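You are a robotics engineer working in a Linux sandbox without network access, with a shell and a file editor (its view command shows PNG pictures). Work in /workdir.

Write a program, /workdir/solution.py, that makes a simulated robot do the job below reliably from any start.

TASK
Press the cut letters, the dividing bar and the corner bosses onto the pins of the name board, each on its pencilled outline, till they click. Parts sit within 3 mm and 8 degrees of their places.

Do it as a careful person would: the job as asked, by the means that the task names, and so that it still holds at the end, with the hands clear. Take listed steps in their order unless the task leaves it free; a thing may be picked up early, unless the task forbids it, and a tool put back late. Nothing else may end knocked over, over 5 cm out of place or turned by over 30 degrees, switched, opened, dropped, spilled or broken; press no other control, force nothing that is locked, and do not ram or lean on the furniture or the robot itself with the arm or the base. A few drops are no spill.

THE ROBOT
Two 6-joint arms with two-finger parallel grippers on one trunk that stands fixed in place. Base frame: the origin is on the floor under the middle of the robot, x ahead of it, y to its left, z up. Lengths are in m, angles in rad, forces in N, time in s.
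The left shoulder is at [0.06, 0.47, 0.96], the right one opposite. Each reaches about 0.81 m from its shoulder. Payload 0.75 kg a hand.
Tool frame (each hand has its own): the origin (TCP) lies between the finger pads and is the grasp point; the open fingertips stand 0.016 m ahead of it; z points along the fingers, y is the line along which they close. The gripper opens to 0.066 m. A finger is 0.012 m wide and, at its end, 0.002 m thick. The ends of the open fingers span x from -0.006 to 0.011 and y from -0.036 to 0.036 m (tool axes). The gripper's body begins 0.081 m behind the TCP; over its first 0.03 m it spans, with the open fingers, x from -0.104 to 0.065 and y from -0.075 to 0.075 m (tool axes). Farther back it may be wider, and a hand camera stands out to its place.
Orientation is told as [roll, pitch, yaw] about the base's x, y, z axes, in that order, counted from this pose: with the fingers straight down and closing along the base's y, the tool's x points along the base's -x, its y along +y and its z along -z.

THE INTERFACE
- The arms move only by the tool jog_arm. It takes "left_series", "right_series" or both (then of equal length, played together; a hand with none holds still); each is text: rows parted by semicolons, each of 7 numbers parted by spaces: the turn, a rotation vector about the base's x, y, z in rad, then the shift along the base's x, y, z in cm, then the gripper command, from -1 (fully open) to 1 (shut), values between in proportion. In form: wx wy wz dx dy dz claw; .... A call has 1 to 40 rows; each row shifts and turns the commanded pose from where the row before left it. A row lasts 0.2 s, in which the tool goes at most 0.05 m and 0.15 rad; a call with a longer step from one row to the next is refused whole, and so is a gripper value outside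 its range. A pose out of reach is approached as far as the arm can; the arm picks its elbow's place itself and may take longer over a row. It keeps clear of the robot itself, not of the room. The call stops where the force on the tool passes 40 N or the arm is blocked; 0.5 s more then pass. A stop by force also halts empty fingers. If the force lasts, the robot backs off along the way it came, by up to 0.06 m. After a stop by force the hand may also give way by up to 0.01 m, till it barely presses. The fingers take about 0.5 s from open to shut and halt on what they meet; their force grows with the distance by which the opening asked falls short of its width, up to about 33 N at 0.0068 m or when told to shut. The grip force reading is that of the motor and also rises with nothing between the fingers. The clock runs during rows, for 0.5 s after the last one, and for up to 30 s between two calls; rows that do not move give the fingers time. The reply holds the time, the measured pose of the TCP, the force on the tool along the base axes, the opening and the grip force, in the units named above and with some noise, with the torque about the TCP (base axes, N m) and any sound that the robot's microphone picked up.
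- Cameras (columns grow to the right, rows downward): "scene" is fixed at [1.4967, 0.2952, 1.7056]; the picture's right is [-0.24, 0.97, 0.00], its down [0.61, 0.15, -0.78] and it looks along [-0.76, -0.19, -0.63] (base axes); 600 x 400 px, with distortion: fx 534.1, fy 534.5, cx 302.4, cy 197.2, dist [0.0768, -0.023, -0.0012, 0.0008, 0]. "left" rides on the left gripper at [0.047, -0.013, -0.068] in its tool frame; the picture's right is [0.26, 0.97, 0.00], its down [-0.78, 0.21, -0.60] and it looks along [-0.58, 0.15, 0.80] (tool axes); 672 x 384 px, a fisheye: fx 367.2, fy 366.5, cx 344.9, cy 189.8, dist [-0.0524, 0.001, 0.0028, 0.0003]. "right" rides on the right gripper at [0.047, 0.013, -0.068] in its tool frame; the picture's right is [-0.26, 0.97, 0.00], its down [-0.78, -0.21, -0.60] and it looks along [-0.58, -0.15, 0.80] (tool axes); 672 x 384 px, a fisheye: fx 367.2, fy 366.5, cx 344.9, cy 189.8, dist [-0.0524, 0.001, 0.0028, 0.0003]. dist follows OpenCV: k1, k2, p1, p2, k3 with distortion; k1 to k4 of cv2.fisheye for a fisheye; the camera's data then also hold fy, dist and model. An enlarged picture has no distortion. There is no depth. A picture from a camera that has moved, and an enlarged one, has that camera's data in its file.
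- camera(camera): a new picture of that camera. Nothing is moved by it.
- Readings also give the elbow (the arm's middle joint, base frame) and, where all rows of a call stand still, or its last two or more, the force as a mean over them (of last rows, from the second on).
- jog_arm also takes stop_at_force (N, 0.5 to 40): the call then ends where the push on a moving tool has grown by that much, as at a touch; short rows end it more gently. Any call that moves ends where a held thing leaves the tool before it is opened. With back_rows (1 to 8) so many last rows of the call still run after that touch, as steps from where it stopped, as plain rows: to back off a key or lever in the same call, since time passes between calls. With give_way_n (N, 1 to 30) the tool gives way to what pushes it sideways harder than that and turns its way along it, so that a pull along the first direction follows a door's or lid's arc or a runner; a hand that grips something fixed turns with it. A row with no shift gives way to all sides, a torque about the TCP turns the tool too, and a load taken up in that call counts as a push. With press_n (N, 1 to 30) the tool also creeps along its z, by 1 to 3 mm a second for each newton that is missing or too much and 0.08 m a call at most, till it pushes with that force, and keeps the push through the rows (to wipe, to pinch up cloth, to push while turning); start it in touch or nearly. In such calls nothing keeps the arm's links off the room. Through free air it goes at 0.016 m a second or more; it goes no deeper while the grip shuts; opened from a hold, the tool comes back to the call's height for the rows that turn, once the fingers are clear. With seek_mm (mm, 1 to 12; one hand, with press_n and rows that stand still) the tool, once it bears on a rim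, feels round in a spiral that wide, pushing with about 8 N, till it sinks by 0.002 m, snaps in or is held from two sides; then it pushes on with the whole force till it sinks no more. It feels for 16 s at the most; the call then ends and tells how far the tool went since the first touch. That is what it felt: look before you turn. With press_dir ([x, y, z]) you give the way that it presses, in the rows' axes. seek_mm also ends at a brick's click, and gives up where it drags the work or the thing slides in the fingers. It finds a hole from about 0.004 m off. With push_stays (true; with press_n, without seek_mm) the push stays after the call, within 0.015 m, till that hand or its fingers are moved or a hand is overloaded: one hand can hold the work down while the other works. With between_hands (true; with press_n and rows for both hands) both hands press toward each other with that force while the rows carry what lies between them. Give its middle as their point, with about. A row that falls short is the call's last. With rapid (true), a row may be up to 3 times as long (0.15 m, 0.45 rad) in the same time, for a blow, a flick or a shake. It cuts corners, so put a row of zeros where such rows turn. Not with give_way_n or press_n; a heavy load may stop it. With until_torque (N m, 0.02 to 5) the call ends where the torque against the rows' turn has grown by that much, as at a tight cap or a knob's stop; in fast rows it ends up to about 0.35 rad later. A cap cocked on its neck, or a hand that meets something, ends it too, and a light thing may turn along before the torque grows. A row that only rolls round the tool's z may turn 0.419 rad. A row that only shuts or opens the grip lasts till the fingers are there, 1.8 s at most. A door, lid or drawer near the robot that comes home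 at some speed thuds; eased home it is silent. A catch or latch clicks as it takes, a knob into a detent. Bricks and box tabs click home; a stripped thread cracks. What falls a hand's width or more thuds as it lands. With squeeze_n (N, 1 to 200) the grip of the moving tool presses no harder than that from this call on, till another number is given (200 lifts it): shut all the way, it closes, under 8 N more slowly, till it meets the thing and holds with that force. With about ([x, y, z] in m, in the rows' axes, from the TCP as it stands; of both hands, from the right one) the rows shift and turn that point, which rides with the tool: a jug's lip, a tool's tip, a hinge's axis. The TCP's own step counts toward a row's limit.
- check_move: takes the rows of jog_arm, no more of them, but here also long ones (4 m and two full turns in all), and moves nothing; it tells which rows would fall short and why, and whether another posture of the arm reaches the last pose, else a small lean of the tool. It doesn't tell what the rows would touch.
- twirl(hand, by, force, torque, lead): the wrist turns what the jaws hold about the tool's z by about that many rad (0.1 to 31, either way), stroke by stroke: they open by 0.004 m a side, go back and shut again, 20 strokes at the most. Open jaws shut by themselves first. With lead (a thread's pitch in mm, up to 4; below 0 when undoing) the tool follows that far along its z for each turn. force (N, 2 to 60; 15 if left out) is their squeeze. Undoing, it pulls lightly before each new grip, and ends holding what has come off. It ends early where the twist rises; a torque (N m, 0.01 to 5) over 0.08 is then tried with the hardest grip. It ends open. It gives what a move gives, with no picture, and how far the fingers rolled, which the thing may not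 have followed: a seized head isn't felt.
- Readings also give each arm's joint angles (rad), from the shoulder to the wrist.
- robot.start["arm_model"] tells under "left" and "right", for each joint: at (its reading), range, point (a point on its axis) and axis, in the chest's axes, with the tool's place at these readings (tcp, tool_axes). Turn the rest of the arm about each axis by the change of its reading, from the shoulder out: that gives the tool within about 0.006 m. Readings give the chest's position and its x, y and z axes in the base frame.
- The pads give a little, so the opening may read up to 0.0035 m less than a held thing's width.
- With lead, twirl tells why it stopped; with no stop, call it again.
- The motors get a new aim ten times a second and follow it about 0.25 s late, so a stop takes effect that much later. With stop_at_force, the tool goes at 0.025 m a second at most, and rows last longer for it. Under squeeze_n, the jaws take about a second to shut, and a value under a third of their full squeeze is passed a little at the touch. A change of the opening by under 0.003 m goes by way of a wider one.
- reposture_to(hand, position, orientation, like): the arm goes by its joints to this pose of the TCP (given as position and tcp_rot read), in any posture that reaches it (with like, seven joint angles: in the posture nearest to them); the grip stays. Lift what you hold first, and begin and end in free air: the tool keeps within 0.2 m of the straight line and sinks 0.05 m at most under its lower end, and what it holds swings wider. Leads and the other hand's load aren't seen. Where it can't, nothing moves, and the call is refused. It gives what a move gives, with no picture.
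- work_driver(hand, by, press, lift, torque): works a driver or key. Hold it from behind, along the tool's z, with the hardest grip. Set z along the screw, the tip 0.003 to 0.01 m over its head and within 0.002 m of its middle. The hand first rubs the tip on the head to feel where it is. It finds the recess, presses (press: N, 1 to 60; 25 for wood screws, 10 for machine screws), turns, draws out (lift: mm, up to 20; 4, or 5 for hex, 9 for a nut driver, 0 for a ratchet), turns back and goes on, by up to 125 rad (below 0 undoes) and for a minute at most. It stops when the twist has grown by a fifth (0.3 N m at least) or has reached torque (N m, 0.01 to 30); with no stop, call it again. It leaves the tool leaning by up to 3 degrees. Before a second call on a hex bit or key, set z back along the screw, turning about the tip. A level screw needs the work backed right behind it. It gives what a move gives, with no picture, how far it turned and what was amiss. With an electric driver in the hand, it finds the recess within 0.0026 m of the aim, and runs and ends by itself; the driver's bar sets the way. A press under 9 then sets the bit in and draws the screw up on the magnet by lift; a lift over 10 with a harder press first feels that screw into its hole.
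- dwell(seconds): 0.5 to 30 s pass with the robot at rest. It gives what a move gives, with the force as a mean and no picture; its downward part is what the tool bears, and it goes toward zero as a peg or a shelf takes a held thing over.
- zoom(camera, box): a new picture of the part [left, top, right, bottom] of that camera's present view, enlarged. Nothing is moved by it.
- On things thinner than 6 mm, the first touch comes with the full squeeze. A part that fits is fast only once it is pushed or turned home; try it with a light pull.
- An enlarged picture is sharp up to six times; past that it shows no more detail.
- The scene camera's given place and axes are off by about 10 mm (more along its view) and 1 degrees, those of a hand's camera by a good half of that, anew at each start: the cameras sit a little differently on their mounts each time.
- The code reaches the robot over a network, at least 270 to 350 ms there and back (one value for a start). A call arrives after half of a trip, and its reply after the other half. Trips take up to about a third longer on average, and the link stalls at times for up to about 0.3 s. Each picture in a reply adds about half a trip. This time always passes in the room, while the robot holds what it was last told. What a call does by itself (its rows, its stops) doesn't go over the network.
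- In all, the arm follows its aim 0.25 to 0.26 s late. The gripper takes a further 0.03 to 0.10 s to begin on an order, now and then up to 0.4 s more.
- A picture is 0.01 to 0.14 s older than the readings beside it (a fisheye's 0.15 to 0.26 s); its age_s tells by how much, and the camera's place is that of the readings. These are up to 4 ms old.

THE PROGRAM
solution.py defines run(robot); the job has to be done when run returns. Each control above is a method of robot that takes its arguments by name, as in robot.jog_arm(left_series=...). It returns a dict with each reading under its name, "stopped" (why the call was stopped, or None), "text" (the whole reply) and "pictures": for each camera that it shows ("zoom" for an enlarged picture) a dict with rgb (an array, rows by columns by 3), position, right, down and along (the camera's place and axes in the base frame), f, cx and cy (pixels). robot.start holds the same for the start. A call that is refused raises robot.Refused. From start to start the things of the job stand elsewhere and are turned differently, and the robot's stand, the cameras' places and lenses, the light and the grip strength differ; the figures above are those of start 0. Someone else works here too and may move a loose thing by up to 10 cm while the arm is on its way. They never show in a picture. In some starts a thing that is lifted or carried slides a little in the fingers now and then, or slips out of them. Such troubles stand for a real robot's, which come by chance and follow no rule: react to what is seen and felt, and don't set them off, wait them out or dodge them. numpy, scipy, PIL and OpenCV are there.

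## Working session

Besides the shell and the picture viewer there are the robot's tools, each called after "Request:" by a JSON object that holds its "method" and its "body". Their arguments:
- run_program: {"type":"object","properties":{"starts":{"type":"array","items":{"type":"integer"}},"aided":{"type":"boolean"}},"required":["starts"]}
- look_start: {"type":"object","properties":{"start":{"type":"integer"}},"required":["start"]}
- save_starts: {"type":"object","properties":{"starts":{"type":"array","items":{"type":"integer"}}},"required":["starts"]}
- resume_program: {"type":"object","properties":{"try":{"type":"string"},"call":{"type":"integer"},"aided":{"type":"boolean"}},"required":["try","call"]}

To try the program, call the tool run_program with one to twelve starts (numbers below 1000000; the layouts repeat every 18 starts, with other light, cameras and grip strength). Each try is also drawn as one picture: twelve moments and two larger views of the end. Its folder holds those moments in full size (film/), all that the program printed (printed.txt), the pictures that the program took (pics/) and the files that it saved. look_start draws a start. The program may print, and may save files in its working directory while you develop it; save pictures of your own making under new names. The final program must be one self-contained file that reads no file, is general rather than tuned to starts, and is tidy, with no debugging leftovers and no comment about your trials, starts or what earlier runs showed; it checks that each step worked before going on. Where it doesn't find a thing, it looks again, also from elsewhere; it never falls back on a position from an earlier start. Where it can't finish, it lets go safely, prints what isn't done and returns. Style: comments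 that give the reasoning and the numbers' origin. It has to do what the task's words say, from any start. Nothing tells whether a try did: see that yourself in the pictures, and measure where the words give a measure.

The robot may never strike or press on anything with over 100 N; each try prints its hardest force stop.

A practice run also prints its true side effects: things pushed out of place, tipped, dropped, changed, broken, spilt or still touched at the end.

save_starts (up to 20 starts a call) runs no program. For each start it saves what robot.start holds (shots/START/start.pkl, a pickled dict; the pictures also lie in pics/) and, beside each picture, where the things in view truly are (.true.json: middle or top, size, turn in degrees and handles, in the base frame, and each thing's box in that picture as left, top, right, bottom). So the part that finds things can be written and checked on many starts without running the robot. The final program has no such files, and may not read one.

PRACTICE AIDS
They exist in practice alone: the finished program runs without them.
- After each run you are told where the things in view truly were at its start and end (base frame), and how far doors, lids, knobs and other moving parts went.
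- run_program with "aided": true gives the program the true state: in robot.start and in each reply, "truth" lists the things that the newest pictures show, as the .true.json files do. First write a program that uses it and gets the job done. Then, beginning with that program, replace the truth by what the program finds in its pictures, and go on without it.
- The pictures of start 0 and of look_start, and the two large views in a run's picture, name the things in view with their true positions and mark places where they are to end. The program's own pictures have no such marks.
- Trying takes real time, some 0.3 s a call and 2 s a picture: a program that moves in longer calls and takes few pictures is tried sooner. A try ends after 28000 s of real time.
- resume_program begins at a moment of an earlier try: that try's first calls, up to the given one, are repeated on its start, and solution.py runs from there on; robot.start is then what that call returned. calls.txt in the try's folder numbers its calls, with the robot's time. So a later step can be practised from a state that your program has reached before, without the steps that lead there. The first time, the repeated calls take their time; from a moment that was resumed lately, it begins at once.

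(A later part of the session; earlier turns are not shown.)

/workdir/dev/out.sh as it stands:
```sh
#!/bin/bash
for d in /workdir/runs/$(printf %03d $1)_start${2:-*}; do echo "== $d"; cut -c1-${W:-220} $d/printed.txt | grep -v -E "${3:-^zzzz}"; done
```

```bash
cd /workdir; dev/out.sh 13 3 'fingers|  at ' | cut -c1-170 | head -210
```

```text
== /workdir/runs/013_start3
 board 0.14 213 [ 4.69 -7.89 -1.92  8.22  3.4  -5.57]
 board 0.93 1860 [  4.34   4.62  -2.77 -17.43   0.78 -13.29]
 board 0.92 1349 [-0.63 -0.45 -0.09  2.1  -4.11 -0.95]
[-42.62  -6.48  -6.77  99.64  62.91 -18.18   0.     0.     0.     0.     0.     0.    -4.56  12.84   3.08   0.81   6.48  -2.7    0.     0.     0.     0.     0.     0.    
PART 8 o 3.552713678804544e-16 [   0.      0.   4712.39   37.1     0.  ] 29.999999999999996
 part o 0.80 [-0.16  0.79  0.75 -4.81  7.17  3.48]
  grip 0.036 0.0371 33.3 63.5
  lifted 0.036
 part o 0.59 [ 2.22 -1.54  1.14  2.46  1.61  0.63]
 board 0.95 489 [ 0.25 -0.34 -0.22  0.56 -0.33 -0.82]
 REL [ 2.11 -1.84  1.25  3.13  1.15 21.23]
   c [-0.31  0.06 -0.12 -0.55 -1.14 15.49] lag [-2.76  8.53 11.66  3.05 -3.66 -5.45] F [-10.1  11.2   2.2]
   c [-0.26  0.02 -0.16  0.27  0.09 14.9 ] lag [-2.58 14.21  0.01  3.14  4.28 -4.76] F [-9.6 11.7  2.5]
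   c [-0.24  0.04 -0.18  0.34  0.32 14.89] lag [-2.5  14.07 -2.97  3.11  6.3  -4.93] F [-1.5  2.   1.6]
   c [-0.32 -0.   -0.16  0.37  0.2  14.73] lag [-2.89 13.42 -3.97  4.66  6.91 -5.77] F [-2.8  2.1  2.3]
   c [-0.24  0.29 -0.11 -0.53  0.45 14.06] lag [-2.95 13.02 -4.44  1.4   7.87 -3.74] F [-6.8  6.7  2.2]
   c [-0.16  0.3  -0.11 -0.41  0.6  13.72] lag [-3.5  11.99 -4.86 -0.03  8.29 -3.51] F [-0.7  1.   2.7]
   c [-0.15  0.23 -0.16  0.24  0.16 13.24] lag [-3.06 11.29 -5.25 -0.03  7.85 -4.04] F [ 1.6 -1.6  2.5]
   c [-0.18  0.32 -0.11  0.04 -0.07 12.05] lag [-2.67 11.73 -5.12 -0.65  7.14 -3.17] F [-4.7  4.1  2. ]
 part o 0.61 [-2.31  0.27  0.03 -0.07 -0.43 -0.08]
 board 0.93 398 [ 0.07 -0.15 -0.03  0.1  -0.22 -0.04]
 REL [-2.54  0.63 -0.09  0.14 -1.34 11.86]
   cd [-2.54  0.62 -0.09  0.14 -1.34 11.86] lag [-1.58 11.17 -3.94 -0.36  7.3  -2.59] F [-4.7  4.1  2. ]
   cd [-2.59  0.67 -0.1  -0.24 -1.22 10.99] lag [-2.57 13.08 -4.55  3.83 11.23 -2.94] F [-4.1  4.8  2.2]
   cd [-1.89  0.71 -0.06  0.33  0.34  8.4 ] lag [-1.64 14.68 -3.43  0.49  3.31 -1.53] F [ 3.4 -3.7  1.7]
   cd [-1.87  0.73 -0.06  0.24  0.25  8.18] lag [-2.63 14.28 -3.92  2.85  3.71 -1.01] F [ 2.4 -1.5  1.4]
   cd [-1.78  0.84 -0.14 -0.07  0.26  7.54] lag [-3.18 14.84 -5.13  3.06  4.69 -0.78] F [-4.8  5.3  2.5]
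   cd [-1.67  1.02 -0.28 -0.46  0.21  7.36] lag [-3.33 14.77 -6.79  1.4   7.83 -0.23] F [-4.2  4.4  1.8]
   cd [-1.69  1.03 -0.29 -0.47  0.21  7.17] lag [-4.54 15.35 -9.05  2.44 11.54  0.05] F [1.  1.1 2.4]
   cd [-1.38  1.01 -0.18  0.05  0.42  5.25] lag [-4.49 15.25 -5.99  1.44  5.12  1.28] F [ 4.2 -3.3  2.2]
   cd [-1.15  1.19 -0.22 -0.41  0.41  3.53] lag [-4.   15.18 -3.67 -2.3   1.33  2.31] F [-2.3  5.   1.7]
   cd [-1.14  1.28 -0.29 -0.48  0.39  3.42] lag [-4.21 16.32 -6.97 -4.08  5.03  3.6 ] F [-3.4  4.9  2.1]
   cd [-1.1   1.2  -0.45 -0.37  0.39  3.2 ] lag [-4.52 16.46 -7.88 -5.37  5.98  1.41] F [ 2.1 -1.6  2.2]
   cd [-1.12  1.2  -0.47 -0.36  0.31  2.99] lag [-4.78 17.   -8.9  -6.46  7.    1.19] F [ 2.1 -2.1  2.4]
   cd [-1.11  1.23 -0.44 -0.51  0.09  2.38] lag [-4.83 16.99 -6.99 -8.01  5.47  1.26] F [ 5.4 -4.1  1.1]
   cd [-1.14  1.26 -0.45 -0.57 -0.1   2.19] lag [-4.83 17.11 -6.36 -9.26  6.36  1.39] F [ 4.9 -4.1  1.3]
   cd [-1.16  1.27 -0.32 -0.52 -0.28  2.01] lag [-4.98 16.73 -4.6  -9.47  6.52  3.21] F [1.5 0.2 1.6]
   cd [-1.15  1.32 -0.36 -0.47 -0.5   1.81] lag [ -4.23  17.23  -4.54 -11.02   8.34   4.31] F [ 1.6 -0.9  1.3]
 part o 0.78 [-0.13 -0.05  0.29 -0.06 -0.    0.04]
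 board 0.93 361 [ 0.04 -0.13 -0.17 -0.11  0.55 -0.2 ]
 REL [-1.24  1.18  0.18  0.11 -0.12  1.55]
  Jz [ 0.   -0.49 -0.2   0.06  0.09  0.  ]
   p 2 [-1.13  0.93 -0.04 -0.03  0.46  0.62] lag [-4.26  7.52 -1.96 -0.62  5.34 -0.85] F [ 3.1 -1.6  4.7] snap
   rel [-1.17  1.01 -0.09  0.03  0.38  1.74]
 part o 0.73 [-0.36 -0.09  0.19  0.01 -0.06 -0.  ]
 board 0.90 349 [-0.79 -0.21 -0.24  0.65 -2.08  3.48]
 REL [-0.62  0.81  0.13 -0.27  0.04 -0.34]
 part o 0.81 [-0.4   0.96 -0.82  1.1   0.45 -1.72]
 board 0.94 768 [ 0.11 -0.05 -0.09 -0.32  2.21 -0.69]
 FINAL [-0.5   0.99 -0.84 -0.26 -0.14 -0.96]
   T name board [0.424, 0.183, 0.75] -93.0 0 [0.74, 0.761]
   T cut letter [0.36, 0.078, 0.758] -95.0 0 [0.752, 0.764]
PART 6 la 0.004678512154239372 [   0.2     0.39 4886.92   50.47    4.68] 29.999999999999996
 part la 0.81 [-0.28 -0.09  0.72 -4.77 -1.93  3.41]
  grip 0.0498 0.05047241826688778 32.7 126.2
  lifted 0.0498
 part la 0.55 [ 0.5   1.14 -0.33  2.02  1.22  0.01]
 board 0.95 802 [ 0.23  0.08  0.31  0.14 -0.69  0.34]
 REL [ 0.21  1.23 -0.54  3.36  0.27 20.82]
   c [ 0.62 -0.01 -0.05  0.4   2.52 15.59] lag [ 0.86  5.52 -3.64 -6.87  0.72  2.19] F [ 1.7 -0.8  2.5]
   c [ 0.36  0.13  0.05 -0.43  0.29 13.85] lag [ 0.75  5.35  2.45 -6.67 -4.18  2.45] F [ 1.8 -0.3  0.6]
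   c [ 0.3   0.07  0.01 -0.47  0.08 13.49] lag [-0.22  3.72  3.27 -6.62 -3.62  1.  ] F [ 0.2 -0.6  2.9]
   c [ 0.28  0.12  0.02 -0.65 -0.1  13.37] lag [-0.68  1.07  4.84 -8.   -2.96  1.86] F [0.  0.7 3.2]
   c [-0.    0.14  0.05 -0.85 -1.09 11.05] lag [-1.7   4.09  6.68 -7.   -3.05  0.49] F [-4.3  2.   1.7]
   c [-0.1   0.14  0.04 -0.82 -1.19 10.58] lag [-2.28  5.29  7.92 -6.92 -0.75  0.57] F [-6.   3.7  1.2]
   c [-0.12  0.21 -0.02 -0.71 -0.59  9.99] lag [-2.36  8.07  5.89 -8.74  2.67  1.69] F [-7.2  4.8  2.2]
   c [0.02 0.06 0.07 0.37 0.15 9.79] lag [-2.28  8.72  5.12 -7.11  1.44  1.89] F [-2.   1.2  1.2]
 part la 0.56 [-0.13 -0.31 -0.02  0.02 -0.04  0.06]
 board 0.94 640 [ 0.24  0.1   0.07 -0.29 -0.2   0.5 ]
 REL [-0.15 -0.23  0.02  1.04 -0.52  9.95]
   cd [-0.13 -0.22  0.02  1.04 -0.51  9.95] lag [-0.75  7.44  6.63 -6.88  1.32  3.  ] F [-2.   1.2  1.2]
   cd [-0.12 -0.25  0.04  0.84  0.14  9.56] lag [-0.69  7.64  4.63 -5.08  2.55  2.29] F [-3.2  2.   1.9]
   cd [-0.01 -0.3  -0.07  0.99  0.55  9.33] lag [ 0.15  6.54  3.26 -4.1   1.78  0.5 ] F [-1.2  0.3  1.8]
   cd [ 0.1  -0.27 -0.06  0.88  0.69  9.07] lag [ 1.06  4.62  3.14 -4.02 -0.59  0.21] F [ 0.3 -0.5  3.4]
   cd [ 0.03 -0.35  0.08  0.86  0.71  9.22] lag [ 0.35  3.03  2.13 -1.   -0.3  -0.43] F [ 0.2 -0.3  4.9]
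   cd [-0.1  -0.38  0.1   0.73  0.39  9.18] lag [-0.08  2.14  1.05  1.52  1.01 -1.21] F [-3.2  1.   5. ]
   cd [-0.11 -0.38  0.14  0.73  0.4   9.19] lag [-0.2   0.55  0.4   3.64  1.3  -0.82] F [-1.9  1.   5.6]
   cd [-0.23 -0.23  0.18 -0.28  0.18  7.88] lag [-1.56  1.95  0.07  4.09  1.29 -0.44] F [ 3.1 -0.7  2.9]
   cd [-0.24 -0.25  0.13 -0.66  0.08  7.17] lag [-3.48  1.16  1.4   4.97  1.1  -2.08] F [ 2.  -0.9  3.4]
   cd [-0.15 -0.03 -0.09 -1.03  0.09  6.19] lag [-3.49  1.04  1.31  0.81  1.69 -1.47] F [-0.3  1.4  3. ]
   cd [-0.17  0.08 -0.11 -0.74 -0.4   4.86] lag [-3.23  1.57  2.21 -1.12  1.46 -0.82] F [-0.7  1.1  2.7]
   cd [-0.18  0.09 -0.11 -0.64 -0.39  4.36] lag [-3.67  0.65  2.79 -1.99  3.2  -1.27] F [-0.3  1.5  3.6]
   cd [-0.23  0.23 -0.12 -0.89 -0.53  3.34] lag [-3.7   0.98  3.12 -4.48  4.94 -0.37] F [-2.8  2.8  3.8]
   cd [-0.39  0.31 -0.07 -0.99 -0.65  1.27] lag [-4.43  6.04  1.87 -5.64  6.16 -0.14] F [-5.3  3.8  3.2]
   cd [-0.21  0.27 -0.07 -0.51 -0.16  0.82] lag [-4.42  6.35  2.7  -6.87  4.73 -0.19] F [-1.9  2.1  4.2]
   cd [-0.21  0.27 -0.07 -0.52 -0.16  0.72] lag [-4.74  6.57  2.91 -7.88  5.46 -0.17] F [-1.   2.7  2.5]
 part la 0.74 [ 0.11 -0.69 -0.07  0.11  0.03  0.08]
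 board 0.95 475 [ 0.22  0.05  0.06 -0.73  0.3   0.22]
 REL [-0.16 -0.46 -0.14  0.31  0.04  0.92]
 SEEK t 163.5 [ 0.6 -0.2  1.7] [-0.44  0.12  0.17 -0.01  0.68 -0.43]
   extra {'the left tool went since the first touch': [0.0001, -0.0002, -0.0014], 'heard': 'snap', 'stopped in row 2 (left hand)': 'it sank and bears again, or is held fr
 part la 0.73 [-0.03  0.03 -0.33 -0.1  -0.07  0.56]
 board 0.95 458 [ 0.21  0.06  0.1  -0.33  0.14  0.49]
 REL [-0.55  0.15 -0.15  0.02 -0.08  0.1 ]
 part la 0.82 [-0.36 -0.21 -0.09  0.83 -0.53  0.01]
 board 0.95 1084 [ 0.15  0.03 -0.04  0.36  0.77  0.2 ]
 FINAL [-0.3  -0.21 -0.06  0.05 -0.05  0.1 ]
   T name board [0.424, 0.184, 0.75] -93.0 0 [0.74, 0.761]
   T cut letter [0.371, 0.228, 0.758] -94.0 0 [0.752, 0.764]
PART 12 boss 0.9 [   0.     0.  1047.2   19.     0. ] 21.0
 part boss 0.96 [-0.01 -0.01  0.    1.48  5.76  0.76]
  grip 0.0176 0.019 33.1 183.8
  lifted 0.0176
 part boss 0.82 [ 0.03 -0.04  0.   -0.31 -1.42  1.69]
 board 0.94 316 [ 0.05  0.04  0.26  2.54 -2.08  0.63]
 REL [-0.03 -0.04 -0.32  2.39 -0.36 19.81]
   c [-0.07 -0.1   0.03  0.17 -0.4  15.71] lag [ 0.09  5.07 -2.    5.62  6.95 -7.2 ] F [0.4 0.2 3.7]
   c [-0.01 -0.13  0.02  0.07 -0.23 15.22] lag [ -0.17   3.36  -0.38   8.77   5.54 -10.42] F [ 1.1 -0.5  3.3]
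   c [-0.27 -0.06  0.02 -0.1  -1.12 12.12] lag [  0.02   7.53   0.69   9.94   4.21 -11.34] F [-2.2  0.2  2.5]
   c [-0.21 -0.07  0.02 -0.21 -0.99 12.02] lag [ -0.28   5.72   3.15  11.23   4.36 -12.61] F [-1.   0.5  2.1]
   c [-0.41 -0.05  0.07 -0.39 -1.36 10.62] lag [ -0.76   7.63   3.87  11.34   6.71 -11.68] F [-4.2  0.8  2.2]
   c [-0.3   0.12 -0.   -0.87 -0.89 10.56] lag [-1.12  5.96  5.75  5.23  7.28 -8.  ] F [-4.2  1.5  3.7]
   c [-0.44  0.18  0.05 -1.19 -1.13  9.05] lag [-2.59  8.05  6.82  3.32  8.34 -6.2 ] F [-5.3  2.   3.2]
   c [-0.11  0.05  0.01 -0.65  0.45  9.49] lag [ -4.44   7.     7.28   9.37   5.62 -13.4 ] F [-5.1  0.8  2.2]
 part boss 0.84 [-0.02 -0.05  0.   -0.03  0.07  0.57]
 board 0.93 239 [ 0.04  0.06  0.07  0.43 -0.43  0.69]
 REL [ 0.14 -0.06  0.04  0.45  2.21 10.4 ]
   cd [ 0.15 -0.05  0.04  0.45  2.22 10.41] lag [ -4.41   8.77   4.62  10.56  -0.53 -12.74] F [-1.3  1.4  3.2]
   cd [ 0.   -0.07  0.01  0.44  1.23 10.61] lag [ -4.1    6.88   5.52  11.42  -1.21 -13.23] F [-1.   0.7  1. ]
   cd [-0.05  0.17  0.16 -0.18  0.93 10.3 ] lag [-2.73  6.53  4.16 -1.2  -1.85  1.23] F [-2.6  1.9  1.5]
   cd [-0.14  0.27  0.09  0.84  0.54  9.68] lag [-0.06  7.17  1.89 -7.39 -1.24  8.13] F [-1.8  2.   0.9]
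   cd [-0.12  0.32 -0.02  0.8   0.41  9.47] lag [ 1.28  6.26  1.25 -8.05 -1.61  6.34] F [-0.5  0.1  2.9]
   cd [-0.23 -0.04 -0.14  1.43  0.14  8.34] lag [  0.32   8.02   0.47  12.7   -1.79 -15.64] F [-3.5  0.2  2.5]
   cd [-0.29 -0.09 -0.14  0.52  0.09  8.05] lag [ -0.65   7.27   0.15  17.73  -0.32 -21.85] F [-1.5  1.4  2.2]
   cd [-0.43  0.29  0.33 -1.48 -0.07  7.47] lag [-0.26  5.74 -0.01 -4.48  1.38  5.34] F [-1.   1.   2.9]
   cd [-0.35  0.29  0.41 -1.45  0.17  7.36] lag [-1.85  3.72  1.08 -6.22  0.59  7.64] F [-0.1  0.   5.2]
   cd [-0.25  0.32  0.56 -1.09  0.17  7.4 ] lag [ -2.01   1.04   2.98 -10.98  -1.5   15.03] F [-1.1  2.2  5.5]
   cd [-0.21  0.33  0.38 -0.87  0.3   7.31] lag [-3.72 -0.8   3.06 -9.35 -0.64  9.63] F [-7.6  3.5  6.6]
   cd [-0.2   0.32  0.38 -0.78  0.4   7.32] lag [ -5.11  -2.9    2.94 -10.13   0.32   9.57] F [-2.9  2.9  6.4]
   cd [-0.21  0.32  0.39 -0.69  0.51  7.31] lag [ -6.28  -4.68   2.25 -11.66   1.61  10.7 ] F [-3.6  3.1  8.6]
   cd [-0.17  0.38  0.3  -0.46  0.8   7.02] lag [ -6.88  -5.2    0.77 -14.07   1.72  10.84] F [-2.4  3.5  9.7]
   cd [-0.12  0.19  0.08  0.35  0.81  6.91] lag [-8.12 -5.92  0.12 -2.62  0.95 -3.79] F [-3.9  3.9  9.3]
   cd [-0.1   0.13  0.12  0.57  0.88  6.81] lag [-7.68 -6.53 -1.17 -0.51  0.21 -5.15] F [-3.4  4.7 11.3]
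 part boss 0.86 [-0.03 -0.04  0.    0.    0.    0.16]
 board 0.93 227 [-0.    0.04  0.03 -0.01  0.25  0.5 ]
 REL [0.04 0.02 0.19 0.7  2.07 7.32]
  Jz [ 0.   -0.47 -0.27  0.01 -0.07  0.  ]
   p 2 [-0.03  0.07  0.15  0.73  1.    7.28] lag [ -6.16 -16.14  -5.93   3.59  -4.91  -5.44] F [ 1.9  1.9 14.2] None
   p 4 [-0.05 -0.    0.11  1.    0.95  6.91] lag [ -6.28 -24.46  -8.71  10.65  -7.71 -10.02] F [-2.6  2.7 15.5] None
   p 6 [-0.12 -0.01  0.1   1.42  0.76  5.93] lag [ -5.4  -31.25 -12.07  13.99 -10.62 -10.02] F [ 1.6  1.6 18.2] None
   p 8 [-0.63  0.3  -0.01  0.9  -1.28  1.86] lag [ -4.17 -32.47 -14.43   7.92 -12.14  -3.66] F [ 1.3  1.5 18.8] None
   p 10 [-1.19  0.39 -0.07 -0.34 -3.52 -2.  ] lag [ -6.53 -34.7  -15.3   14.2  -12.84  -9.92] F [ 4.5 -0.9 25.7] None
   p 12 [-1.27  0.36 -0.22 -0.23 -3.64 -2.06] lag [ -7.04 -43.62 -19.02  19.64 -12.64 -15.04] F [ 3.   0.9 24.9] None
   p 14 [-1.26  0.63 -0.24 -0.38 -3.72 -2.26] lag [ -5.06 -52.72 -22.12   9.05 -15.03  -2.83] F [ 1.7  1.6 31. ] None
   p 16 [-1.25  0.63 -0.45 -0.41 -3.7  -2.54] lag [ -5.78 -61.25 -25.08  15.26 -17.3  -10.43] F [ 5.5  0.4 38.7] None
   p 18 [-1.17  0.83 -0.38 -0.48 -3.6  -2.64] lag [ -3.87 -70.64 -27.43   6.98 -21.74   1.32] F [ 5.6  0.2 39.9] None
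   p 20 [-1.06  0.79 -0.37 -0.18 -3.35 -1.25] lag [ -3.37 -83.42 -29.65   8.98 -23.18   2.55] F [ 1.1 -1.   6.6] None
   p 22 [-1.06  0.77 -0.25 -0.1  -3.47 -1.26] lag [ -2.89 -93.05 -31.78  10.43 -26.07   6.13] F [0.4 0.4 6.8] None
   p 24 [-1.03  0.8  -0.42 -0.1  -3.45 -1.34] lag [  -3.13 -102.18  -34.47   14.4   -28.53    1.59] F [ 3.7 -1.1 10.1] None
   p 26 [-1.03  0.83 -0.52 -0.08 -3.55 -1.44] lag [  -3.09 -111.45  -37.01   17.15  -30.77   -0.41] F [ 9.5 -3.6 13.3] None
   p 28 [-0.96  0.87 -0.48 -0.15 -3.63 -1.58] lag [  -2.56 -121.    -38.36   17.42  -35.51    2.35] F [11.9 -3.4 17. ] None
   p 30 [-0.93  0.84 -0.46 -0.11 -3.79 -1.68] lag [  -2.54 -130.58  -39.88   21.74  -39.28    1.02] F [11.  -2.4 18.6] None
   rel [ 5.4  -0.56  0.31  5.77 28.63 35.41]
 part boss 0.63 [ 0.12  0.03 -0.    1.25  1.46  1.96]
 board 0.94 208 [ 0.11  0.16 -0.63 -0.27  3.35  1.5 ]
 REL [ 5.82 -0.59  1.1   6.13 28.39 37.68]
 part boss 0.07 [ 0.   -0.   -0.    6.33 11.18  6.88]
 board 0.94 418 [ 0.01  0.09 -0.12 -1.67 -0.27  0.64]
 FINAL [-0.01 -0.02  0.79  4.12  8.83  6.14]
   T name board [0.426, 0.183, 0.75] -94.0 0 [0.74, 0.761]
   T corner boss [0.543, 0.316, 0.748] -102.0 0 [0.74, 0.757]
PART 2 na 0.683414994381323 [  -0.24   -7.52 1658.06   51.59  683.41] 29.999999999999996
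 part na 0.91 [ 0.06 -0.49  1.14 -1.4   6.45  6.18]
  grip 0.0507 0.05158616285856235 33.1 263.9
  lifted 0.0507
 part na 0.58 [-0.24 -0.86  0.53  1.75 -0.69  0.44]
 board 0.83 766 [-0.08  0.36  0.26  0.69  0.33 -1.02]
 REL [-0.34 -1.13  0.13  2.11 -0.72 23.26]
   c [ 0.1   0.13  0.15 -0.81 -0.34 15.28] lag [-0.5   2.29 10.92  4.37  0.56 -1.1 ] F [-2.3  3.8  3.6]
   c [ 0.14  0.16  0.19 -1.06 -0.   14.7 ] lag [-1.12  0.94 12.17  1.57  2.11  2.6 ] F [-2.2  2.7  2.6]
   c [-0.01  0.32  0.2  -1.67 -0.5  12.03] lag [-1.99  4.05 13.66 -1.89  2.81  6.99] F [-3.7  4.4  3.5]
   c [ 0.05  0.24  0.15 -0.49 -0.18 12.43] lag [-1.38  3.01 13.18 -0.89  4.99  7.08] F [-5.3  5.   2.8]
   c [ 0.13  0.26 -0.03  0.78  0.34 11.34] lag [ 0.15  6.42 10.25 -5.13  5.22 10.67] F [-3.9  3.2  2.9]
   c [ 0.23  0.26 -0.16  1.16  0.7  11.47] lag [-0.16  6.74  9.78 -8.78  0.39 12.38] F [-2.8  2.   2.2]
   c [ 0.13  0.66 -0.09  0.38  0.02 11.31] lag [ 0.57  7.29  8.71 -6.79  2.32  8.58] F [-4.1  4.8  2.1]
 part na 0.59 [-0.1   0.2   0.04 -0.04  0.    0.08]
 board 0.80 540 [-0.1   0.3   0.03  0.18  0.12 -1.09]
 REL [ 0.1   0.9  -0.03  0.01  1.06 11.66]
   cd [ 0.08  0.89 -0.03  0.01  1.03 11.66] lag [-0.86  8.32  6.38 -8.65  3.51  8.29] F [-4.1  4.8  2.1]
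   cd [-0.03  0.64  0.    1.04 -0.08 11.42] lag [ 0.59  7.22  6.05 -6.28  2.59  8.03] F [-1.5  1.1  1.5]
   cd [ 0.01  0.42 -0.02  1.62 -0.1  11.34] lag [ 2.37  5.9   6.02 -7.71  0.09 11.35] F [-0.8  0.5  2.5]
   cd [-0.1   0.4  -0.15  1.27  0.13 10.9 ] lag [ 1.99  5.74  4.89 -3.92 -1.99  5.04] F [-0.4  0.3  1.9]
   cd [ 0.02  0.58 -0.11  0.23  0.71 10.94] lag [  2.58   5.34   4.18 -10.82   0.38   8.86] F [ 1.1 -2.   2.1]
   cd [ 0.03  0.59 -0.11  0.1   0.71 10.77] lag [  2.52   4.84   3.41 -13.91   1.06   9.2 ] F [ 0.5 -1.9  2.1]
   cd [ 0.04  0.41  0.11  0.08  0.75 10.48] lag [  2.11   4.54   2.54 -16.17   0.99  13.43] F [ 1.  -0.7  2.8]
   cd [-0.77  0.48 -0.22  0.1  -1.96  8.13] lag [  1.23   4.92   2.52   9.4   -0.03 -15.05] F [-1.8  2.2  3.4]
   cd [-0.83  0.45 -0.11  0.11 -2.03  7.98] lag [  3.15   2.29   4.23  12.65   2.49 -16.85] F [-2.   2.1  3.4]
   cd [-0.6   0.48  0.12 -0.   -1.68  7.03] lag [ 6.4   2.76  6.68 -0.25  4.49  0.52] F [-3.4  1.7  3. ]
   cd [-0.66  0.49  0.12 -0.03 -1.5   5.94] lag [7.66 2.75 7.49 0.78 5.65 1.14] F [-4.4  2.1  3.6]
   cd [-0.71  0.56  0.06 -0.03 -1.38  4.97] lag [9.23 2.41 8.35 1.36 7.43 1.04] F [-4.4  1.3  3.8]
   cd [-0.77  0.28  0.02 -0.28 -0.18  3.56] lag [ 6.32  2.85  9.31  2.41  1.36 -0.3 ] F [-6.1  0.8  2.5]
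   cd [-0.77  0.24  0.01 -0.29 -0.05  3.46] lag [ 5.93  1.31 10.1   2.77  1.41 -1.11] F [-4.2  1.8  3.1]
   cd [-0.84  0.28 -0.09 -0.27 -0.1   1.99] lag [ 5.51  3.58  9.96  1.24  0.2  -1.37] F [-4.2  1.5  3.3]
 part na 0.73 [ 0.81  0.27  0.41 -0.17  0.02  0.35]
 board 0.80 400 [-0.2   0.24  0.1   0.29  0.95 -0.56]
 REL [-0.03  0.54  0.24 -0.25  0.15  2.09]
 SEEK t 303.0 [0.  1.2 3. ] [ 2.12  0.12  0.28  1.82  5.78 -0.5 ]
   extra {'the left tool went since the first touch': [0.0056, -0.002, -0.0016], 'heard': 'snap', 'stopped in row 2 (left hand)': 'it sank and bears again, or is held fro
 part na 0.70 [-2.06 -0.68  0.28  0.04 -0.69  0.3 ]
 board 0.82 344 [-0.18  0.14  0.4  -3.14  6.08 -0.59]
 REL [ 0.18 -0.5   0.25 -0.04  0.03  0.07]
 part na 0.71 [ 0.51 -0.34  0.55  2.02  5.3  -0.51]
 board 0.83 1176 [-0.04  0.01 -0.03  0.35 -0.55 -1.2 ]
 FINAL [ 0.56 -0.11  0.23 -0.03  0.16 -0.03]
   T name board [0.432, 0.181, 0.75] -94.0 0 [0.74, 0.761]
   T cut letter [0.48, 0.195, 0.758] -93.0 0 [0.752, 0.764]
real 374.8565089702606
```

```bash
cd /workdir; dev/out.sh 13 12 'fingers|  at ' | cut -c1-170 | head -140; dev/out.sh 13 10 'fingers|  at ' | cut -c1-170 | head -50
```

```text
== /workdir/runs/013_start12
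 board 0.96 1567 [ 0.74 -0.05 -0.78  0.61 -1.98 -0.94]
 board 0.96 1782 [-0.64  0.54 -0.03  2.07 -2.18  0.69]
 board 0.93 1473 [ 0.17 -0.04  0.1  -1.29 -1.75  0.19]
[  2.55   1.79  -2.16 -25.21  12.48  32.78   0.     0.     0.     0.     0.     0.     9.35  -1.13 -12.13  -0.95   4.7   -4.7    0.     0.     0.     0.     0.     0.    
PART 8 o 2.0000000000000004 [   0.     0.  1570.8   37.1    0. ] 29.999999999999996
 part o 0.81 [ 0.18 -0.8  -0.96  4.47 -3.75 -1.96]
  grip 0.036 0.0371 32.9 59.9
  lifted 0.036
 part o 0.60 [ 0.79 -0.95 -0.56  0.52 -0.06 -0.65]
 board 0.92 320 [ 0.03  0.13  0.13 -1.82  0.9   0.25]
 REL [ 0.91 -1.33 -0.69  0.61 -1.26 22.52]
   c [-0.03  0.15 -0.14 -1.03 -1.75 13.9 ] lag [ 5.81  5.03 13.89 -0.73 -4.1   6.28] F [-5.   8.9  2.9]
   c [-0.04  0.14  0.15 -0.63 -0.55 13.7 ] lag [5.62 6.41 8.62 1.98 2.65 6.13] F [-3.9  6.9  1.9]
   c [-0.03  0.22  0.2  -0.84 -0.33 13.39] lag [5.9  4.71 9.15 2.48 6.39 6.27] F [-3.2  8.3  2.2]
   c [-0.05  0.31  0.14 -0.37 -0.16 11.5 ] lag [6.28 7.51 6.97 2.25 8.42 6.25] F [-3.9  8.   1.5]
 part o 0.64 [-0.42 -0.15 -0.04  0.03 -0.07  0.05]
 board 0.85 254 [ 0.04  0.08  0.01  0.22 -0.07  0.38]
 REL [-0.52  0.06  0.11  0.36 -0.1  11.17]
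   cd [-0.53  0.06  0.11  0.36 -0.11 11.17] lag [5.93 8.35 5.84 4.13 6.95 5.75] F [-3.9  8.   1.5]
   cd [-0.46  0.12  0.17  0.13  0.18 11.56] lag [6.05 6.46 4.9  4.14 9.54 6.52] F [-2.6  5.4  2.9]
   cd [-0.52  0.2   0.13 -0.18  0.16 10.32] lag [5.3  7.12 4.57 5.32 9.1  5.56] F [-3.2  5.7  3.5]
   cd [-0.57  0.46 -0.13 -0.63  0.46  9.13] lag [ 4.08  7.89  3.87  6.06 10.15 -0.6 ] F [-2.8  4.   2.9]
   cd [-0.58  0.39 -0.22 -0.19  0.44  8.43] lag [ 3.29  7.27  4.32  5.72  8.73 -2.33] F [-2.4  4.   2.9]
   cd [-0.59  0.24 -0.2   0.27  0.54  8.21] lag [ 2.53  6.19  3.91  5.89  7.39 -2.84] F [-0.8  1.6  2.5]
   cd [-0.56  0.11  0.07  0.46  0.54  7.81] lag [2.38 6.43 2.19 4.94 7.59 2.01] F [-0.6  0.9  3.4]
   cd [-0.56  0.1  -0.04  0.37  0.53  7.51] lag [1.52 5.3  2.51 4.94 5.32 0.93] F [-1.2  2.1  2.6]
   cd [-0.56  0.05  0.04  0.47  0.62  7.32] lag [0.74 4.79 1.02 5.59 4.92 1.54] F [-0.5 -1.4  4.4]
   cd [-0.42  0.1  -0.02  0.19  0.66  6.24] lag [0.62 5.51 1.88 0.78 2.19 5.8 ] F [-0.4  1.8  2.5]
   cd [-0.33  0.3  -0.14 -0.23  0.71  5.56] lag [ 0.32  5.83  1.59 -2.43  2.87  5.22] F [ 0.1 -0.2  2.1]
   cd [-0.48  0.3  -0.17 -0.22  0.18  5.03] lag [-0.57  4.77  1.6   0.46  3.    1.18] F [ 1.3 -1.5  2.9]
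   cd [-0.5   0.32 -0.17 -0.32  0.09  4.74] lag [-0.75  3.2   2.37  0.46  3.79  0.03] F [-0.3  2.8  2.6]
   cd [-0.56  0.39 -0.18 -0.38 -0.15  3.82] lag [-0.69  3.11  2.25  1.24  5.18 -1.85] F [-0.5  1.5  4.1]
   cd [-0.57  0.4  -0.16 -0.56 -0.24  3.01] lag [-0.55  2.25  3.74  0.8   5.63 -1.86] F [0.8 0.4 3.4]
   cd [-0.64  0.57 -0.15 -0.95 -0.65  1.41] lag [ 0.03  4.89  4.02  1.11  7.47 -2.7 ] F [-2.7  6.3  2.8]
 part o 0.67 [ 0.26  0.22 -0.39 -0.    0.04  0.07]
 board 0.96 221 [ 0.08  0.11 -0.08  0.52 -0.28  0.31]
 REL [-0.38  0.64 -0.47  0.12 -0.18  1.13]
  Jz [ 0.   -0.54 -0.28 -0.08  0.    0.  ]
   p 2 [-0.42  0.66 -0.25 -0.45 -0.45 -0.57] lag [  0.47  -2.84   1.91 -10.58   7.39   0.43] F [-1.9  5.3  6.3] snap
   rel [-0.47  0.66 -0.26 -0.45 -0.37 -0.57]
 part o 0.66 [ 0.21 -0.14  0.71  0.01  0.03  0.08]
 board 0.96 216 [ 0.05  0.05 -0.17  0.66 -0.39  0.5 ]
 REL [-0.33  0.45  0.59  0.15 -0.05 -0.44]
 part o 0.73 [ 2.26 -1.13  0.25 -1.17 -0.52 -1.6 ]
 board 0.96 488 [ 0.12  0.02 -0.09  1.53 -0.2   0.53]
 FINAL [ 2.29 -1.04  0.46  0.28  0.38 -1.76]
   T name board [0.442, 0.146, 0.75] -89.0 0 [0.74, 0.761]
   T cut letter [0.387, 0.036, 0.758] -88.0 0 [0.752, 0.764]
PART 6 la 0.004678512154239372 [   0.2     0.39 4886.92   50.47    4.68] 29.999999999999996
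 part la 0.79 [-0.46 -0.32 -0.97 -4.58  1.4  -1.51]
  grip 0.0496 0.05047241826688778 33.2 125.0
  lifted 0.0496
 part la 0.54 [-0.31  0.58 -0.37 -0.92  0.32 -0.3 ]
 board 0.94 723 [ 0.07 -0.04 -0.2  -0.84 -2.04 -1.25]
 REL [-0.5   0.66 -0.19  1.21 -1.53 23.02]
   c [ 0.54 -0.27 -0.    1.88  2.63 17.48] lag [ 3.36  4.56 -5.13 -4.84  5.22  8.26] F [ 1.8 -1.6  2.7]
   c [ 0.37 -0.3  -0.09  1.46  1.34 15.81] lag [ 3.6   6.   -2.7  -3.13  0.7   4.39] F [-0.4 -0.3  2.6]
   c [ 0.15 -0.21 -0.08  0.43  0.21 14.95] lag [ 3.33  5.48 -0.09 -2.41 -0.85  2.88] F [ 2.3 -2.3  2.3]
   c [ 0.15 -0.22 -0.07 -0.27  0.49 14.46] lag [ 2.15  4.17  0.49 -2.57 -1.52  0.51] F [ 1.4 -0.8  2.7]
   c [-0.19 -0.02 -0.1  -1.06 -0.72 12.11] lag [ 1.43  7.78  0.77 -3.29  0.29 -0.41] F [-5.9  3.7  2.2]
   c [-0.13 -0.08 -0.07 -0.55 -0.52 11.9 ] lag [ 1.2   7.5   2.   -3.29  0.72 -0.95] F [ 2.3 -1.4  2.3]
   c [-0.16 -0.09  0.03 -0.52 -0.62 11.71] lag [ 0.6   7.39  3.82 -2.44  1.15 -0.86] F [ 0.5 -0.2  2.2]
   c [-0.19 -0.07  0.11 -0.52 -0.76 11.62] lag [ 0.11  7.03  5.81 -1.59  1.95  0.04] F [-4.8  2.4  0.8]
 part la 0.62 [ 0.2  -0.22  0.08  0.02 -0.    0.05]
 board 0.88 579 [-0.05  0.01  0.    0.14  0.22 -0.37]
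 REL [ 0.07 -0.28  0.11 -0.54 -0.78 11.75]
   cd [ 0.06 -0.28  0.11 -0.54 -0.79 11.76] lag [ 0.53  5.45  8.39 -1.18  2.47  0.05] F [-4.   2.4  2.1]
   cd [ 0.14 -0.25  0.12 -0.4  -0.15 11.44] lag [-0.02  4.44  8.13 -1.39  4.29  0.97] F [-4.2  2.5  1.6]
   cd [ 0.14 -0.25  0.18 -0.59  0.05 10.64] lag [-1.41  3.64  9.48 -0.76  3.79  0.96] F [-7.   4.1  2.5]
   cd [ 0.12 -0.23  0.17 -0.47 -0.13  9.73] lag [-2.23  3.18 10.65 -0.16  3.59  1.09] F [-6.   3.8  2.8]
   cd [ 0.13 -0.23  0.17 -0.19  0.04  8.94] lag [-2.92  3.09 10.53  0.68  3.78  1.45] F [-5.4  4.3  2.8]
   cd [ 0.12 -0.22  0.17 -0.28  0.05  8.25] lag [-3.79  2.37 11.27  1.39  3.62  1.53] F [-5.6  3.9  3.1]
   cd [ 0.16 -0.22  0.18 -0.28  0.33  7.44] lag [-4.88  2.03 11.43  1.96  2.94  1.62] F [-5.1  2.6  2.3]
   cd [ 0.09 -0.19  0.12  0.21  0.55  5.44] lag [-5.21  6.34  7.32  2.53  3.15  1.48] F [-8.9  5.9  1.4]
   cd [ 0.14 -0.19 -0.03  0.19  0.56  5.25] lag [-5.25  4.94  6.66  2.06  3.06  0.05] F [-2.2  2.5  1.6]
   cd [ 0.13 -0.2  -0.06  0.18  0.56  5.04] lag [-5.53  3.75  5.83  2.05  3.24 -1.12] F [-2.1  1.7  3.5]
   cd [ 0.17  0.07 -0.13  0.27  0.07  4.45] lag [-3.2   3.08  4.68 -1.76  3.59  2.26] F [-2.8  2.4  1.9]
   cd [ 0.18  0.1  -0.15  0.24  0.07  3.97] lag [-2.37  2.12  4.33 -2.84  3.55  2.01] F [-0.2  2.6  2.5]
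   cd [ 0.18  0.11 -0.14  0.15  0.07  3.26] lag [-1.83  1.44  4.39 -3.65  2.87  1.31] F [-0.7  2.2  3. ]
 part la 0.73 [ 0.52 -0.08  0.    0.    0.1   0.09]
 board 0.87 462 [-0.02  0.03 -0.02  0.23  0.11 -0.58]
 REL [ 0.68  0.03 -0.11  0.22 -0.22  3.51]
 SEEK t 158.9 [-2.1  0.5 -1. ] [ 0.68 -0.   -0.02 -0.01  0.28 -0.28]
   extra {'the left tool went since the first touch': [0.0002, 0.0001, -0.0008], 'heard': 'snap', 'stopped in row 2 (left hand)': 'it sank and bears again, or is held fro
 part la 0.72 [-1.23  0.16 -0.02 -0.03 -0.16  0.13]
 board 0.86 404 [-0.   -0.    0.01  0.16  0.34 -0.48]
 REL [-0.59  0.11 -0.09 -0.04 -0.05 -0.07]
 part la 0.70 [-2.35 -0.36 -0.04 -0.38 -0.71 -0.41]
 board 0.96 1046 [-0.07 -0.05 -0.03 -0.13 -0.19 -0.39]
 FINAL [-2.28 -0.42 -0.05 -0.05 -0.33 -0.63]
   T name board [0.442, 0.146, 0.75] -89.0 0 [0.74, 0.761]
   T cut letter [0.387, 0.186, 0.758] -89.0 0 [0.752, 0.764]
PART 12 boss 3.5527136788005317e-16 [  0.   -0.  523.6  19.    0. ] 29.999999999999996
 part boss 0.87 [-0.04 -0.04 -0.    1.82 -2.78 -5.36]
  grip 0.0177 0.018999999999999996 32.8 179.5
  lifted 0.0177
 part boss 0.85 [ 0.   -0.02  0.   -0.88  0.89  1.29]
 board 0.96 340 [-0.02  0.03 -0.   -1.96 -4.24 -1.55]
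 REL [-0.18 -0.25  0.42  1.49  5.18 23.85]
   c [ 0.17  0.16 -0.19 -0.42  0.6  15.74] lag [-1.34  3.25  0.12  0.75  4.51 -3.56] F [ 2.5 -0.4  3.3]
   c [ 0.15  0.21 -0.05 -0.62  0.65 14.45] lag [-1.84  4.13  0.4   2.58  0.82 -4.84] F [ 1.7 -0.6  2.7]
   c [-0.07  0.34 -0.03 -1.   -0.51 12.74] lag [-2.38  4.4   2.29 -0.67 -0.69 -2.53] F [-1.1 -0.1  1.2]
   c [-0.33  0.43 -0.08 -1.05 -1.42 10.53] lag [-3.41  5.82  4.07 -3.48  0.53 -1.79] F [-3.6  0.4  2.4]
   c [-0.43  0.44 -0.04  0.03 -2.24 10.41] lag [-1.6   2.78  8.58 -6.2   0.72  2.99] F [-5.4  1.   2.1]
   c [-0.67  0.51 -0.11 -0.19 -2.83  8.4 ] lag [-1.59  5.44  9.87 -9.35  3.72  3.92] F [-6.3  1.5  2.9]
   c [-0.56  0.15  0.23  0.87 -1.05  8.95] lag [-1.7   5.36  9.05  0.76  4.77  0.72] F [-3.2  1.   2.3]
   c [-0.49  0.38 -0.05  0.3  -1.08  8.44] lag [-0.68  5.6   9.17 -4.89  6.44  0.53] F [-7.3  1.5  2.8]
 part boss 0.91 [-0.01 -0.05  0.   -0.01  0.03  0.48]
 board 0.95 244 [ 0.02 -0.    0.01 -0.05 -0.06 -0.74]
 REL [-0.47  0.38  0.09  0.42 -0.42  8.92]
   cd [-0.47  0.38  0.09  0.42 -0.42  8.91] lag [ 1.06  4.86  9.25 -9.62  6.02  8.59] F [-4.4  2.1  2.3]
   cd [-0.39  0.36  0.15  0.05  0.27  9.29] lag [ 0.53  2.21  9.   -9.94  7.26  8.9 ] F [-5.8  1.6  3.1]
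   cd [-0.3   0.35  0.25  0.08  0.81  8.73] lag [ 0.56  2.19  8.56 -6.33  4.71  6.4 ] F [-4.7  1.1  3.3]
   cd [-0.17  0.31  0.3   0.13  1.35  7.84] lag [ 0.33  3.81  7.19  0.19  1.27 -0.06] F [-1.5  0.7  3.3]
   cd [-0.13  0.42  0.18 -0.2   1.35  7.35] lag [ 0.03  4.47  5.04 -1.37  0.   -1.52] F [-3.7  0.9  2.6]
   cd [-0.13  0.39  0.18  0.02  1.26  7.42] lag [-0.1   3.73  3.69 -0.63 -0.7  -1.85] F [-0.1 -0.2  3.2]
   cd [-0.06  0.32  0.16  0.25  1.07  7.23] lag [-0.06  3.23  3.69  4.86 -2.94 -7.63] F [ 3.1 -1.2  2.5]
   cd [-0.26  0.5   0.15 -0.62  0.41  6.13] lag [-0.46  3.97  2.13 -2.55 -2.84 -1.72] F [-0.1  0.1  1.3]
   cd [-0.38  0.47  0.21 -0.42 -0.02  5.24] lag [-1.12  3.67  2.72 -1.53 -2.92 -1.89] F [0.2 0.6 2.9]
   cd [-0.47  0.36  0.27 -0.28 -0.25  4.33] lag [-2.3   3.44  3.77  2.99 -2.06 -5.45] F [0.  0.7 2.7]
   cd [-0.49  0.31  0.26  0.14 -0.48  3.26] lag [-2.25  3.33  5.2   7.51 -2.36 -9.57] F [1.2 0.7 2.3]
   cd [-0.49  0.34  0.27  0.14 -0.57  3.06] lag [-1.8   2.38  6.47  7.39 -2.33 -9.12] F [-1.8  1.4  3.1]
   cd [-0.5   0.34  0.28  0.14 -0.58  2.87] lag [-1.54  2.11  7.17  7.1  -1.63 -8.73] F [-2.3  0.7  3.4]
   cd [-0.61  0.39  0.22 -0.08 -0.91  2.02] lag [-1.66  3.43  7.34  4.97  0.25 -7.71] F [-4.2  1.5  3.9]
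   cd [-0.63  0.41  0.22 -0.09 -0.92  1.64] lag [-1.68  3.21  8.65  4.52  1.17 -7.35] F [-2.9  1.5  3. ]
   cd [-0.68  0.48  0.2  -0.33 -1.22  1.53] lag [-1.74  1.67 10.74  0.79  2.63 -4.26] F [-6.2  0.5  2.9]
 part boss 0.90 [-0.02 -0.07  0.   -0.03  0.03  0.28]
 board 0.95 188 [ 0.05 -0.04  0.05 -0.24 -0.34 -0.72]
 REL [-0.76  0.49  0.05  0.18 -0.5   0.54]
  Jz [ 0.   -0.48 -0.26  0.05 -0.    0.  ]
   p 2 [-0.71  0.52 -0.01 -0.08 -0.14 -1.91] lag [ -1.72   1.15   5.25  11.61   1.6  -10.85] F [-1.4  0.8  3.8] None
   p 4 [-0.84  0.88 -0.18 -0.92 -0.93 -2.88] lag [-1.16 -7.83  2.69  7.14  1.39 -2.46] F [-6.1 -0.8  7.9] None
   p 6 [-0.83  0.96 -0.31 -0.96 -0.86 -3.  ] lag [ -1.   -16.92  -1.14  12.05   2.06  -1.24] F [-6.2 -0.6 14. ] snap
   rel [-0.89  1.05 -0.24 -0.92 -0.88 -2.91]
 part boss 0.93 [-0.02 -0.06  0.    0.    0.02  0.13]
 board 0.93 158 [-0.01 -0.02  0.21 -0.32 -1.19 -0.69]
 REL [-0.98  0.99 -0.54  0.33 -0.46 -2.76]
 part boss 0.98 [-0.   -0.    0.   -0.29 -1.12 -7.06]
 board 0.93 509 [-0.05 -0.01 -0.05  0.29 -0.27 -0.52]
== /workdir/runs/013_start10
 board 0.94 1456 [ 2.72 -2.49 -1.57  5.25 -6.75 -3.62]
 board 0.96 1719 [-2.59  1.89  0.23  4.7  -4.3   4.32]
 board 0.93 1308 [ 0.15 -0.25 -0.   -1.35 -1.31  0.15]
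[  14.92   11.25   -8.73 -104.92   63.58   96.85    0.      0.      0.      0.      0.      0.    -11.16    9.84   -3.77   -4.97    5.83   -6.84    0.      0.      0.    
    0.      0.      0.  ]
PART 8 o 3.552713678804544e-16 [   0.      0.   4712.39   37.1     0.  ] 29.999999999999996
 part o 0.78 [  0.27   0.74   0.39 -13.15   8.55  -4.09]
  grip 0.0357 0.0371 33.2 56.7
  lifted 0.0357
 part o 0.62 [-0.93  0.9  -0.73  1.7  -0.57  0.14]
 board 0.96 497 [ 0.49  0.16 -0.05 -0.13 -2.97 -1.58]
 REL [-1.48  1.04 -0.46  2.71 -4.73 21.17]
   c [-0.01 -0.05 -0.17  0.99  0.32 14.24] lag [  3.05  61.8  -15.81  -0.18   9.43   6.02] F [ 14.3 -12.4  -3.8]
   c [-0.01 -0.08 -0.1   0.6   0.07 14.04] lag [ 3.25 57.24 -9.56  0.6   4.09  4.68] F [ 13.6 -13.   -4. ]
   c [-0.02 -0.1  -0.13 -0.2  -0.14 13.17] lag [ 2.84 53.34 -1.97  0.65 -0.75  1.01] F [ 6.3 -6.2 -3.4]
   c [ 0.01 -0.13 -0.11 -0.22  0.14 13.45] lag [ 2.4  51.36 -2.08  0.61  1.06  0.47] F [ 4.  -3.2 -3.1]
   c [ 0.1  -0.19 -0.11 -0.11  0.35 12.53] lag [ 1.98 49.96  0.24  0.27 -1.87 -1.47] F [ 12.6 -11.6  -4. ]
   c [ 0.1  -0.19 -0.18 -0.1   0.52 15.12] lag [ 1.61 46.21 -3.14 -0.23  4.7  -1.33] F [-4.   2.9 -2.4]
   c [ 0.16 -0.29 -0.14  0.4   1.15 15.87] lag [ 0.76 45.51 -8.13  0.27  6.82 -1.54] F [ 4.8 -5.5 -1.9]
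   c [ 0.11 -0.13 -0.09 -0.12  0.6  14.02] lag [ 0.5  45.52 -5.18 -0.96  2.3  -1.96] F [ 11.6 -10.2  -1.3]
 part o 0.66 [-0.26  0.16 -0.06 -0.04 -0.14 -0.03]
 board 0.94 478 [ 0.24  0.1   0.06 -0.21  0.17 -0.04]
 REL [-0.23  0.02 -0.19  0.01  0.11 12.71]
   cd [-0.19 -0.01 -0.19  0.03  0.14 12.71] lag [ 0.44 43.2  -0.64 -0.8  -0.59 -2.94] F [ 5.7 -4.9 -2.4]
   cd [-0.14 -0.   -0.16 -0.43  0.48 12.81] lag [-0.53 40.36  1.36 -1.41 -0.84 -4.21] F [ 2.  -0.9 -2.1]
   cd [-0.2   0.09 -0.15 -0.6   0.32 13.36] lag [-1.24 38.65  0.03 -2.1   3.2  -3.53] F [-6.3  5.3 -2.3]
   cd [ 0.2  -0.12 -0.05  1.06  2.43 17.05] lag [ -1.91  36.36 -13.5   -3.03  10.56   0.46] F [-5.2  5.4  0.4]
   cd [-0.04  0.    0.04  0.59  1.22 14.83] lag [-2.32 37.75 -9.84 -1.76  5.41  0.56] F [ 9.1 -7.  -2.1]
   cd [-0.18  0.2   0.13 -0.25 -0.03 11.94] lag [-2.49 37.25 -1.41 -2.01 -2.61  0.64] F [ 2.  -1.3 -0.1]
   cd [-0.38  0.29  0.13 -0.58 -0.61 12.31] lag [-2.93 36.   -1.8  -0.79  2.99  2.44] F [ 5.2 -3.8 -1.3]
   cd [-0.12  0.15  0.08  0.22  0.42 13.39] lag [-2.8  33.87 -5.18 -1.41  5.98  3.33] F [-3.4  3.1  0.5]
   cd [ 0.04 -0.03  0.22  0.95  0.93 12.89] lag [-3.18 32.22 -4.39  0.09  0.55  4.07] F [ 7.3 -6.1 -0.3]
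   cd [-0.06  0.02  0.03  0.53  0.51 13.45] lag [-3.09 30.86 -6.35  0.12  2.67  2.78] F [ 0.6 -1.4 -0.1]
   cd [-0.15 -0.04 -0.03  0.37  0.16 12.28] lag [-3.45 30.74 -4.97  1.7  -0.02  0.31] F [ 6.6 -7.  -0.3]
   cd [-0.39  0.14 -0.14 -0.7  -1.46  9.12] lag [-2.84 30.88  3.92  1.73 -4.58 -2.81] F [ 8.9 -7.6 -1.2]
   cd [-0.25 -0.01 -0.17 -0.2  -0.92 10.35] lag [-2.47 27.13  4.98  2.34 -1.49 -3.79] F [-8.3  7.2  0.1]
   cd [-0.17 -0.03 -0.19  0.01 -0.76 10.53] lag [-1.58 24.87  6.02  2.17  0.63 -4.1 ] F [-8.2  7.8  1.2]
   cd [ 0.54 -0.18 -0.24  1.57  2.61 15.41] lag [ -0.5   21.71 -11.46  -2.83  10.57  -0.68] F [-12.3  11.2   2.4]
   cd [ 0.3   0.1  -0.09  0.51  1.41 11.75] lag [-0.71 25.09 -6.9  -3.61  3.57  0.1 ] F [ 6.  -4.6  0. ]
 part o 0.66 [-0.02  0.13  0.09 -0.05 -0.03 -0.  ]
 board 0.92 473 [ 0.13  0.03 -0.01 -0.24  0.05 -0.54]
 REL [ 0.19  0.24  0.01  0.53  0.97 12.04]
  Jz [ 0.   -0.51 -0.21  0.07  0.08  0.  ]
   p 2 [ 0.12  0.99  0.12 -2.32  0.2   8.49] lag [-1.13 16.52 -1.86 -0.69  3.83  3.63] F [-11.5  11.2   1.7] None
   p 4 [ 0.24  1.04  0.28 -2.34  0.73  7.66] lag [-1.39  7.45 -4.17  9.41  3.62  5.98] F [-3.9  1.8  9.9] None
   p 6 [ 0.44  1.38 -0.09 -2.62  0.53  7.48] lag [  1.57  -0.95 -10.55  13.13  10.15   5.65] F [-11.4   7.7  11. ] None
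   p 8 [ 0.47  1.71 -0.37 -2.74  0.6   7.39] lag [  3.56  -5.1  -24.79  19.18  22.15   7.22] F [-9.7  6.8 16.3] None
   p 10 [ 0.76  1.66 -0.38 -2.44  1.    7.26] lag [  4.36 -18.   -22.72  28.13  18.82   6.66] F [  7.1 -10.   21.1] None
   p 12 [ 1.01  1.81 -0.53 -2.8   0.84  7.  ] lag [  6.06 -31.87 -18.08  34.28  16.67   5.54] F [-7.4  3.4 26.5] None
```

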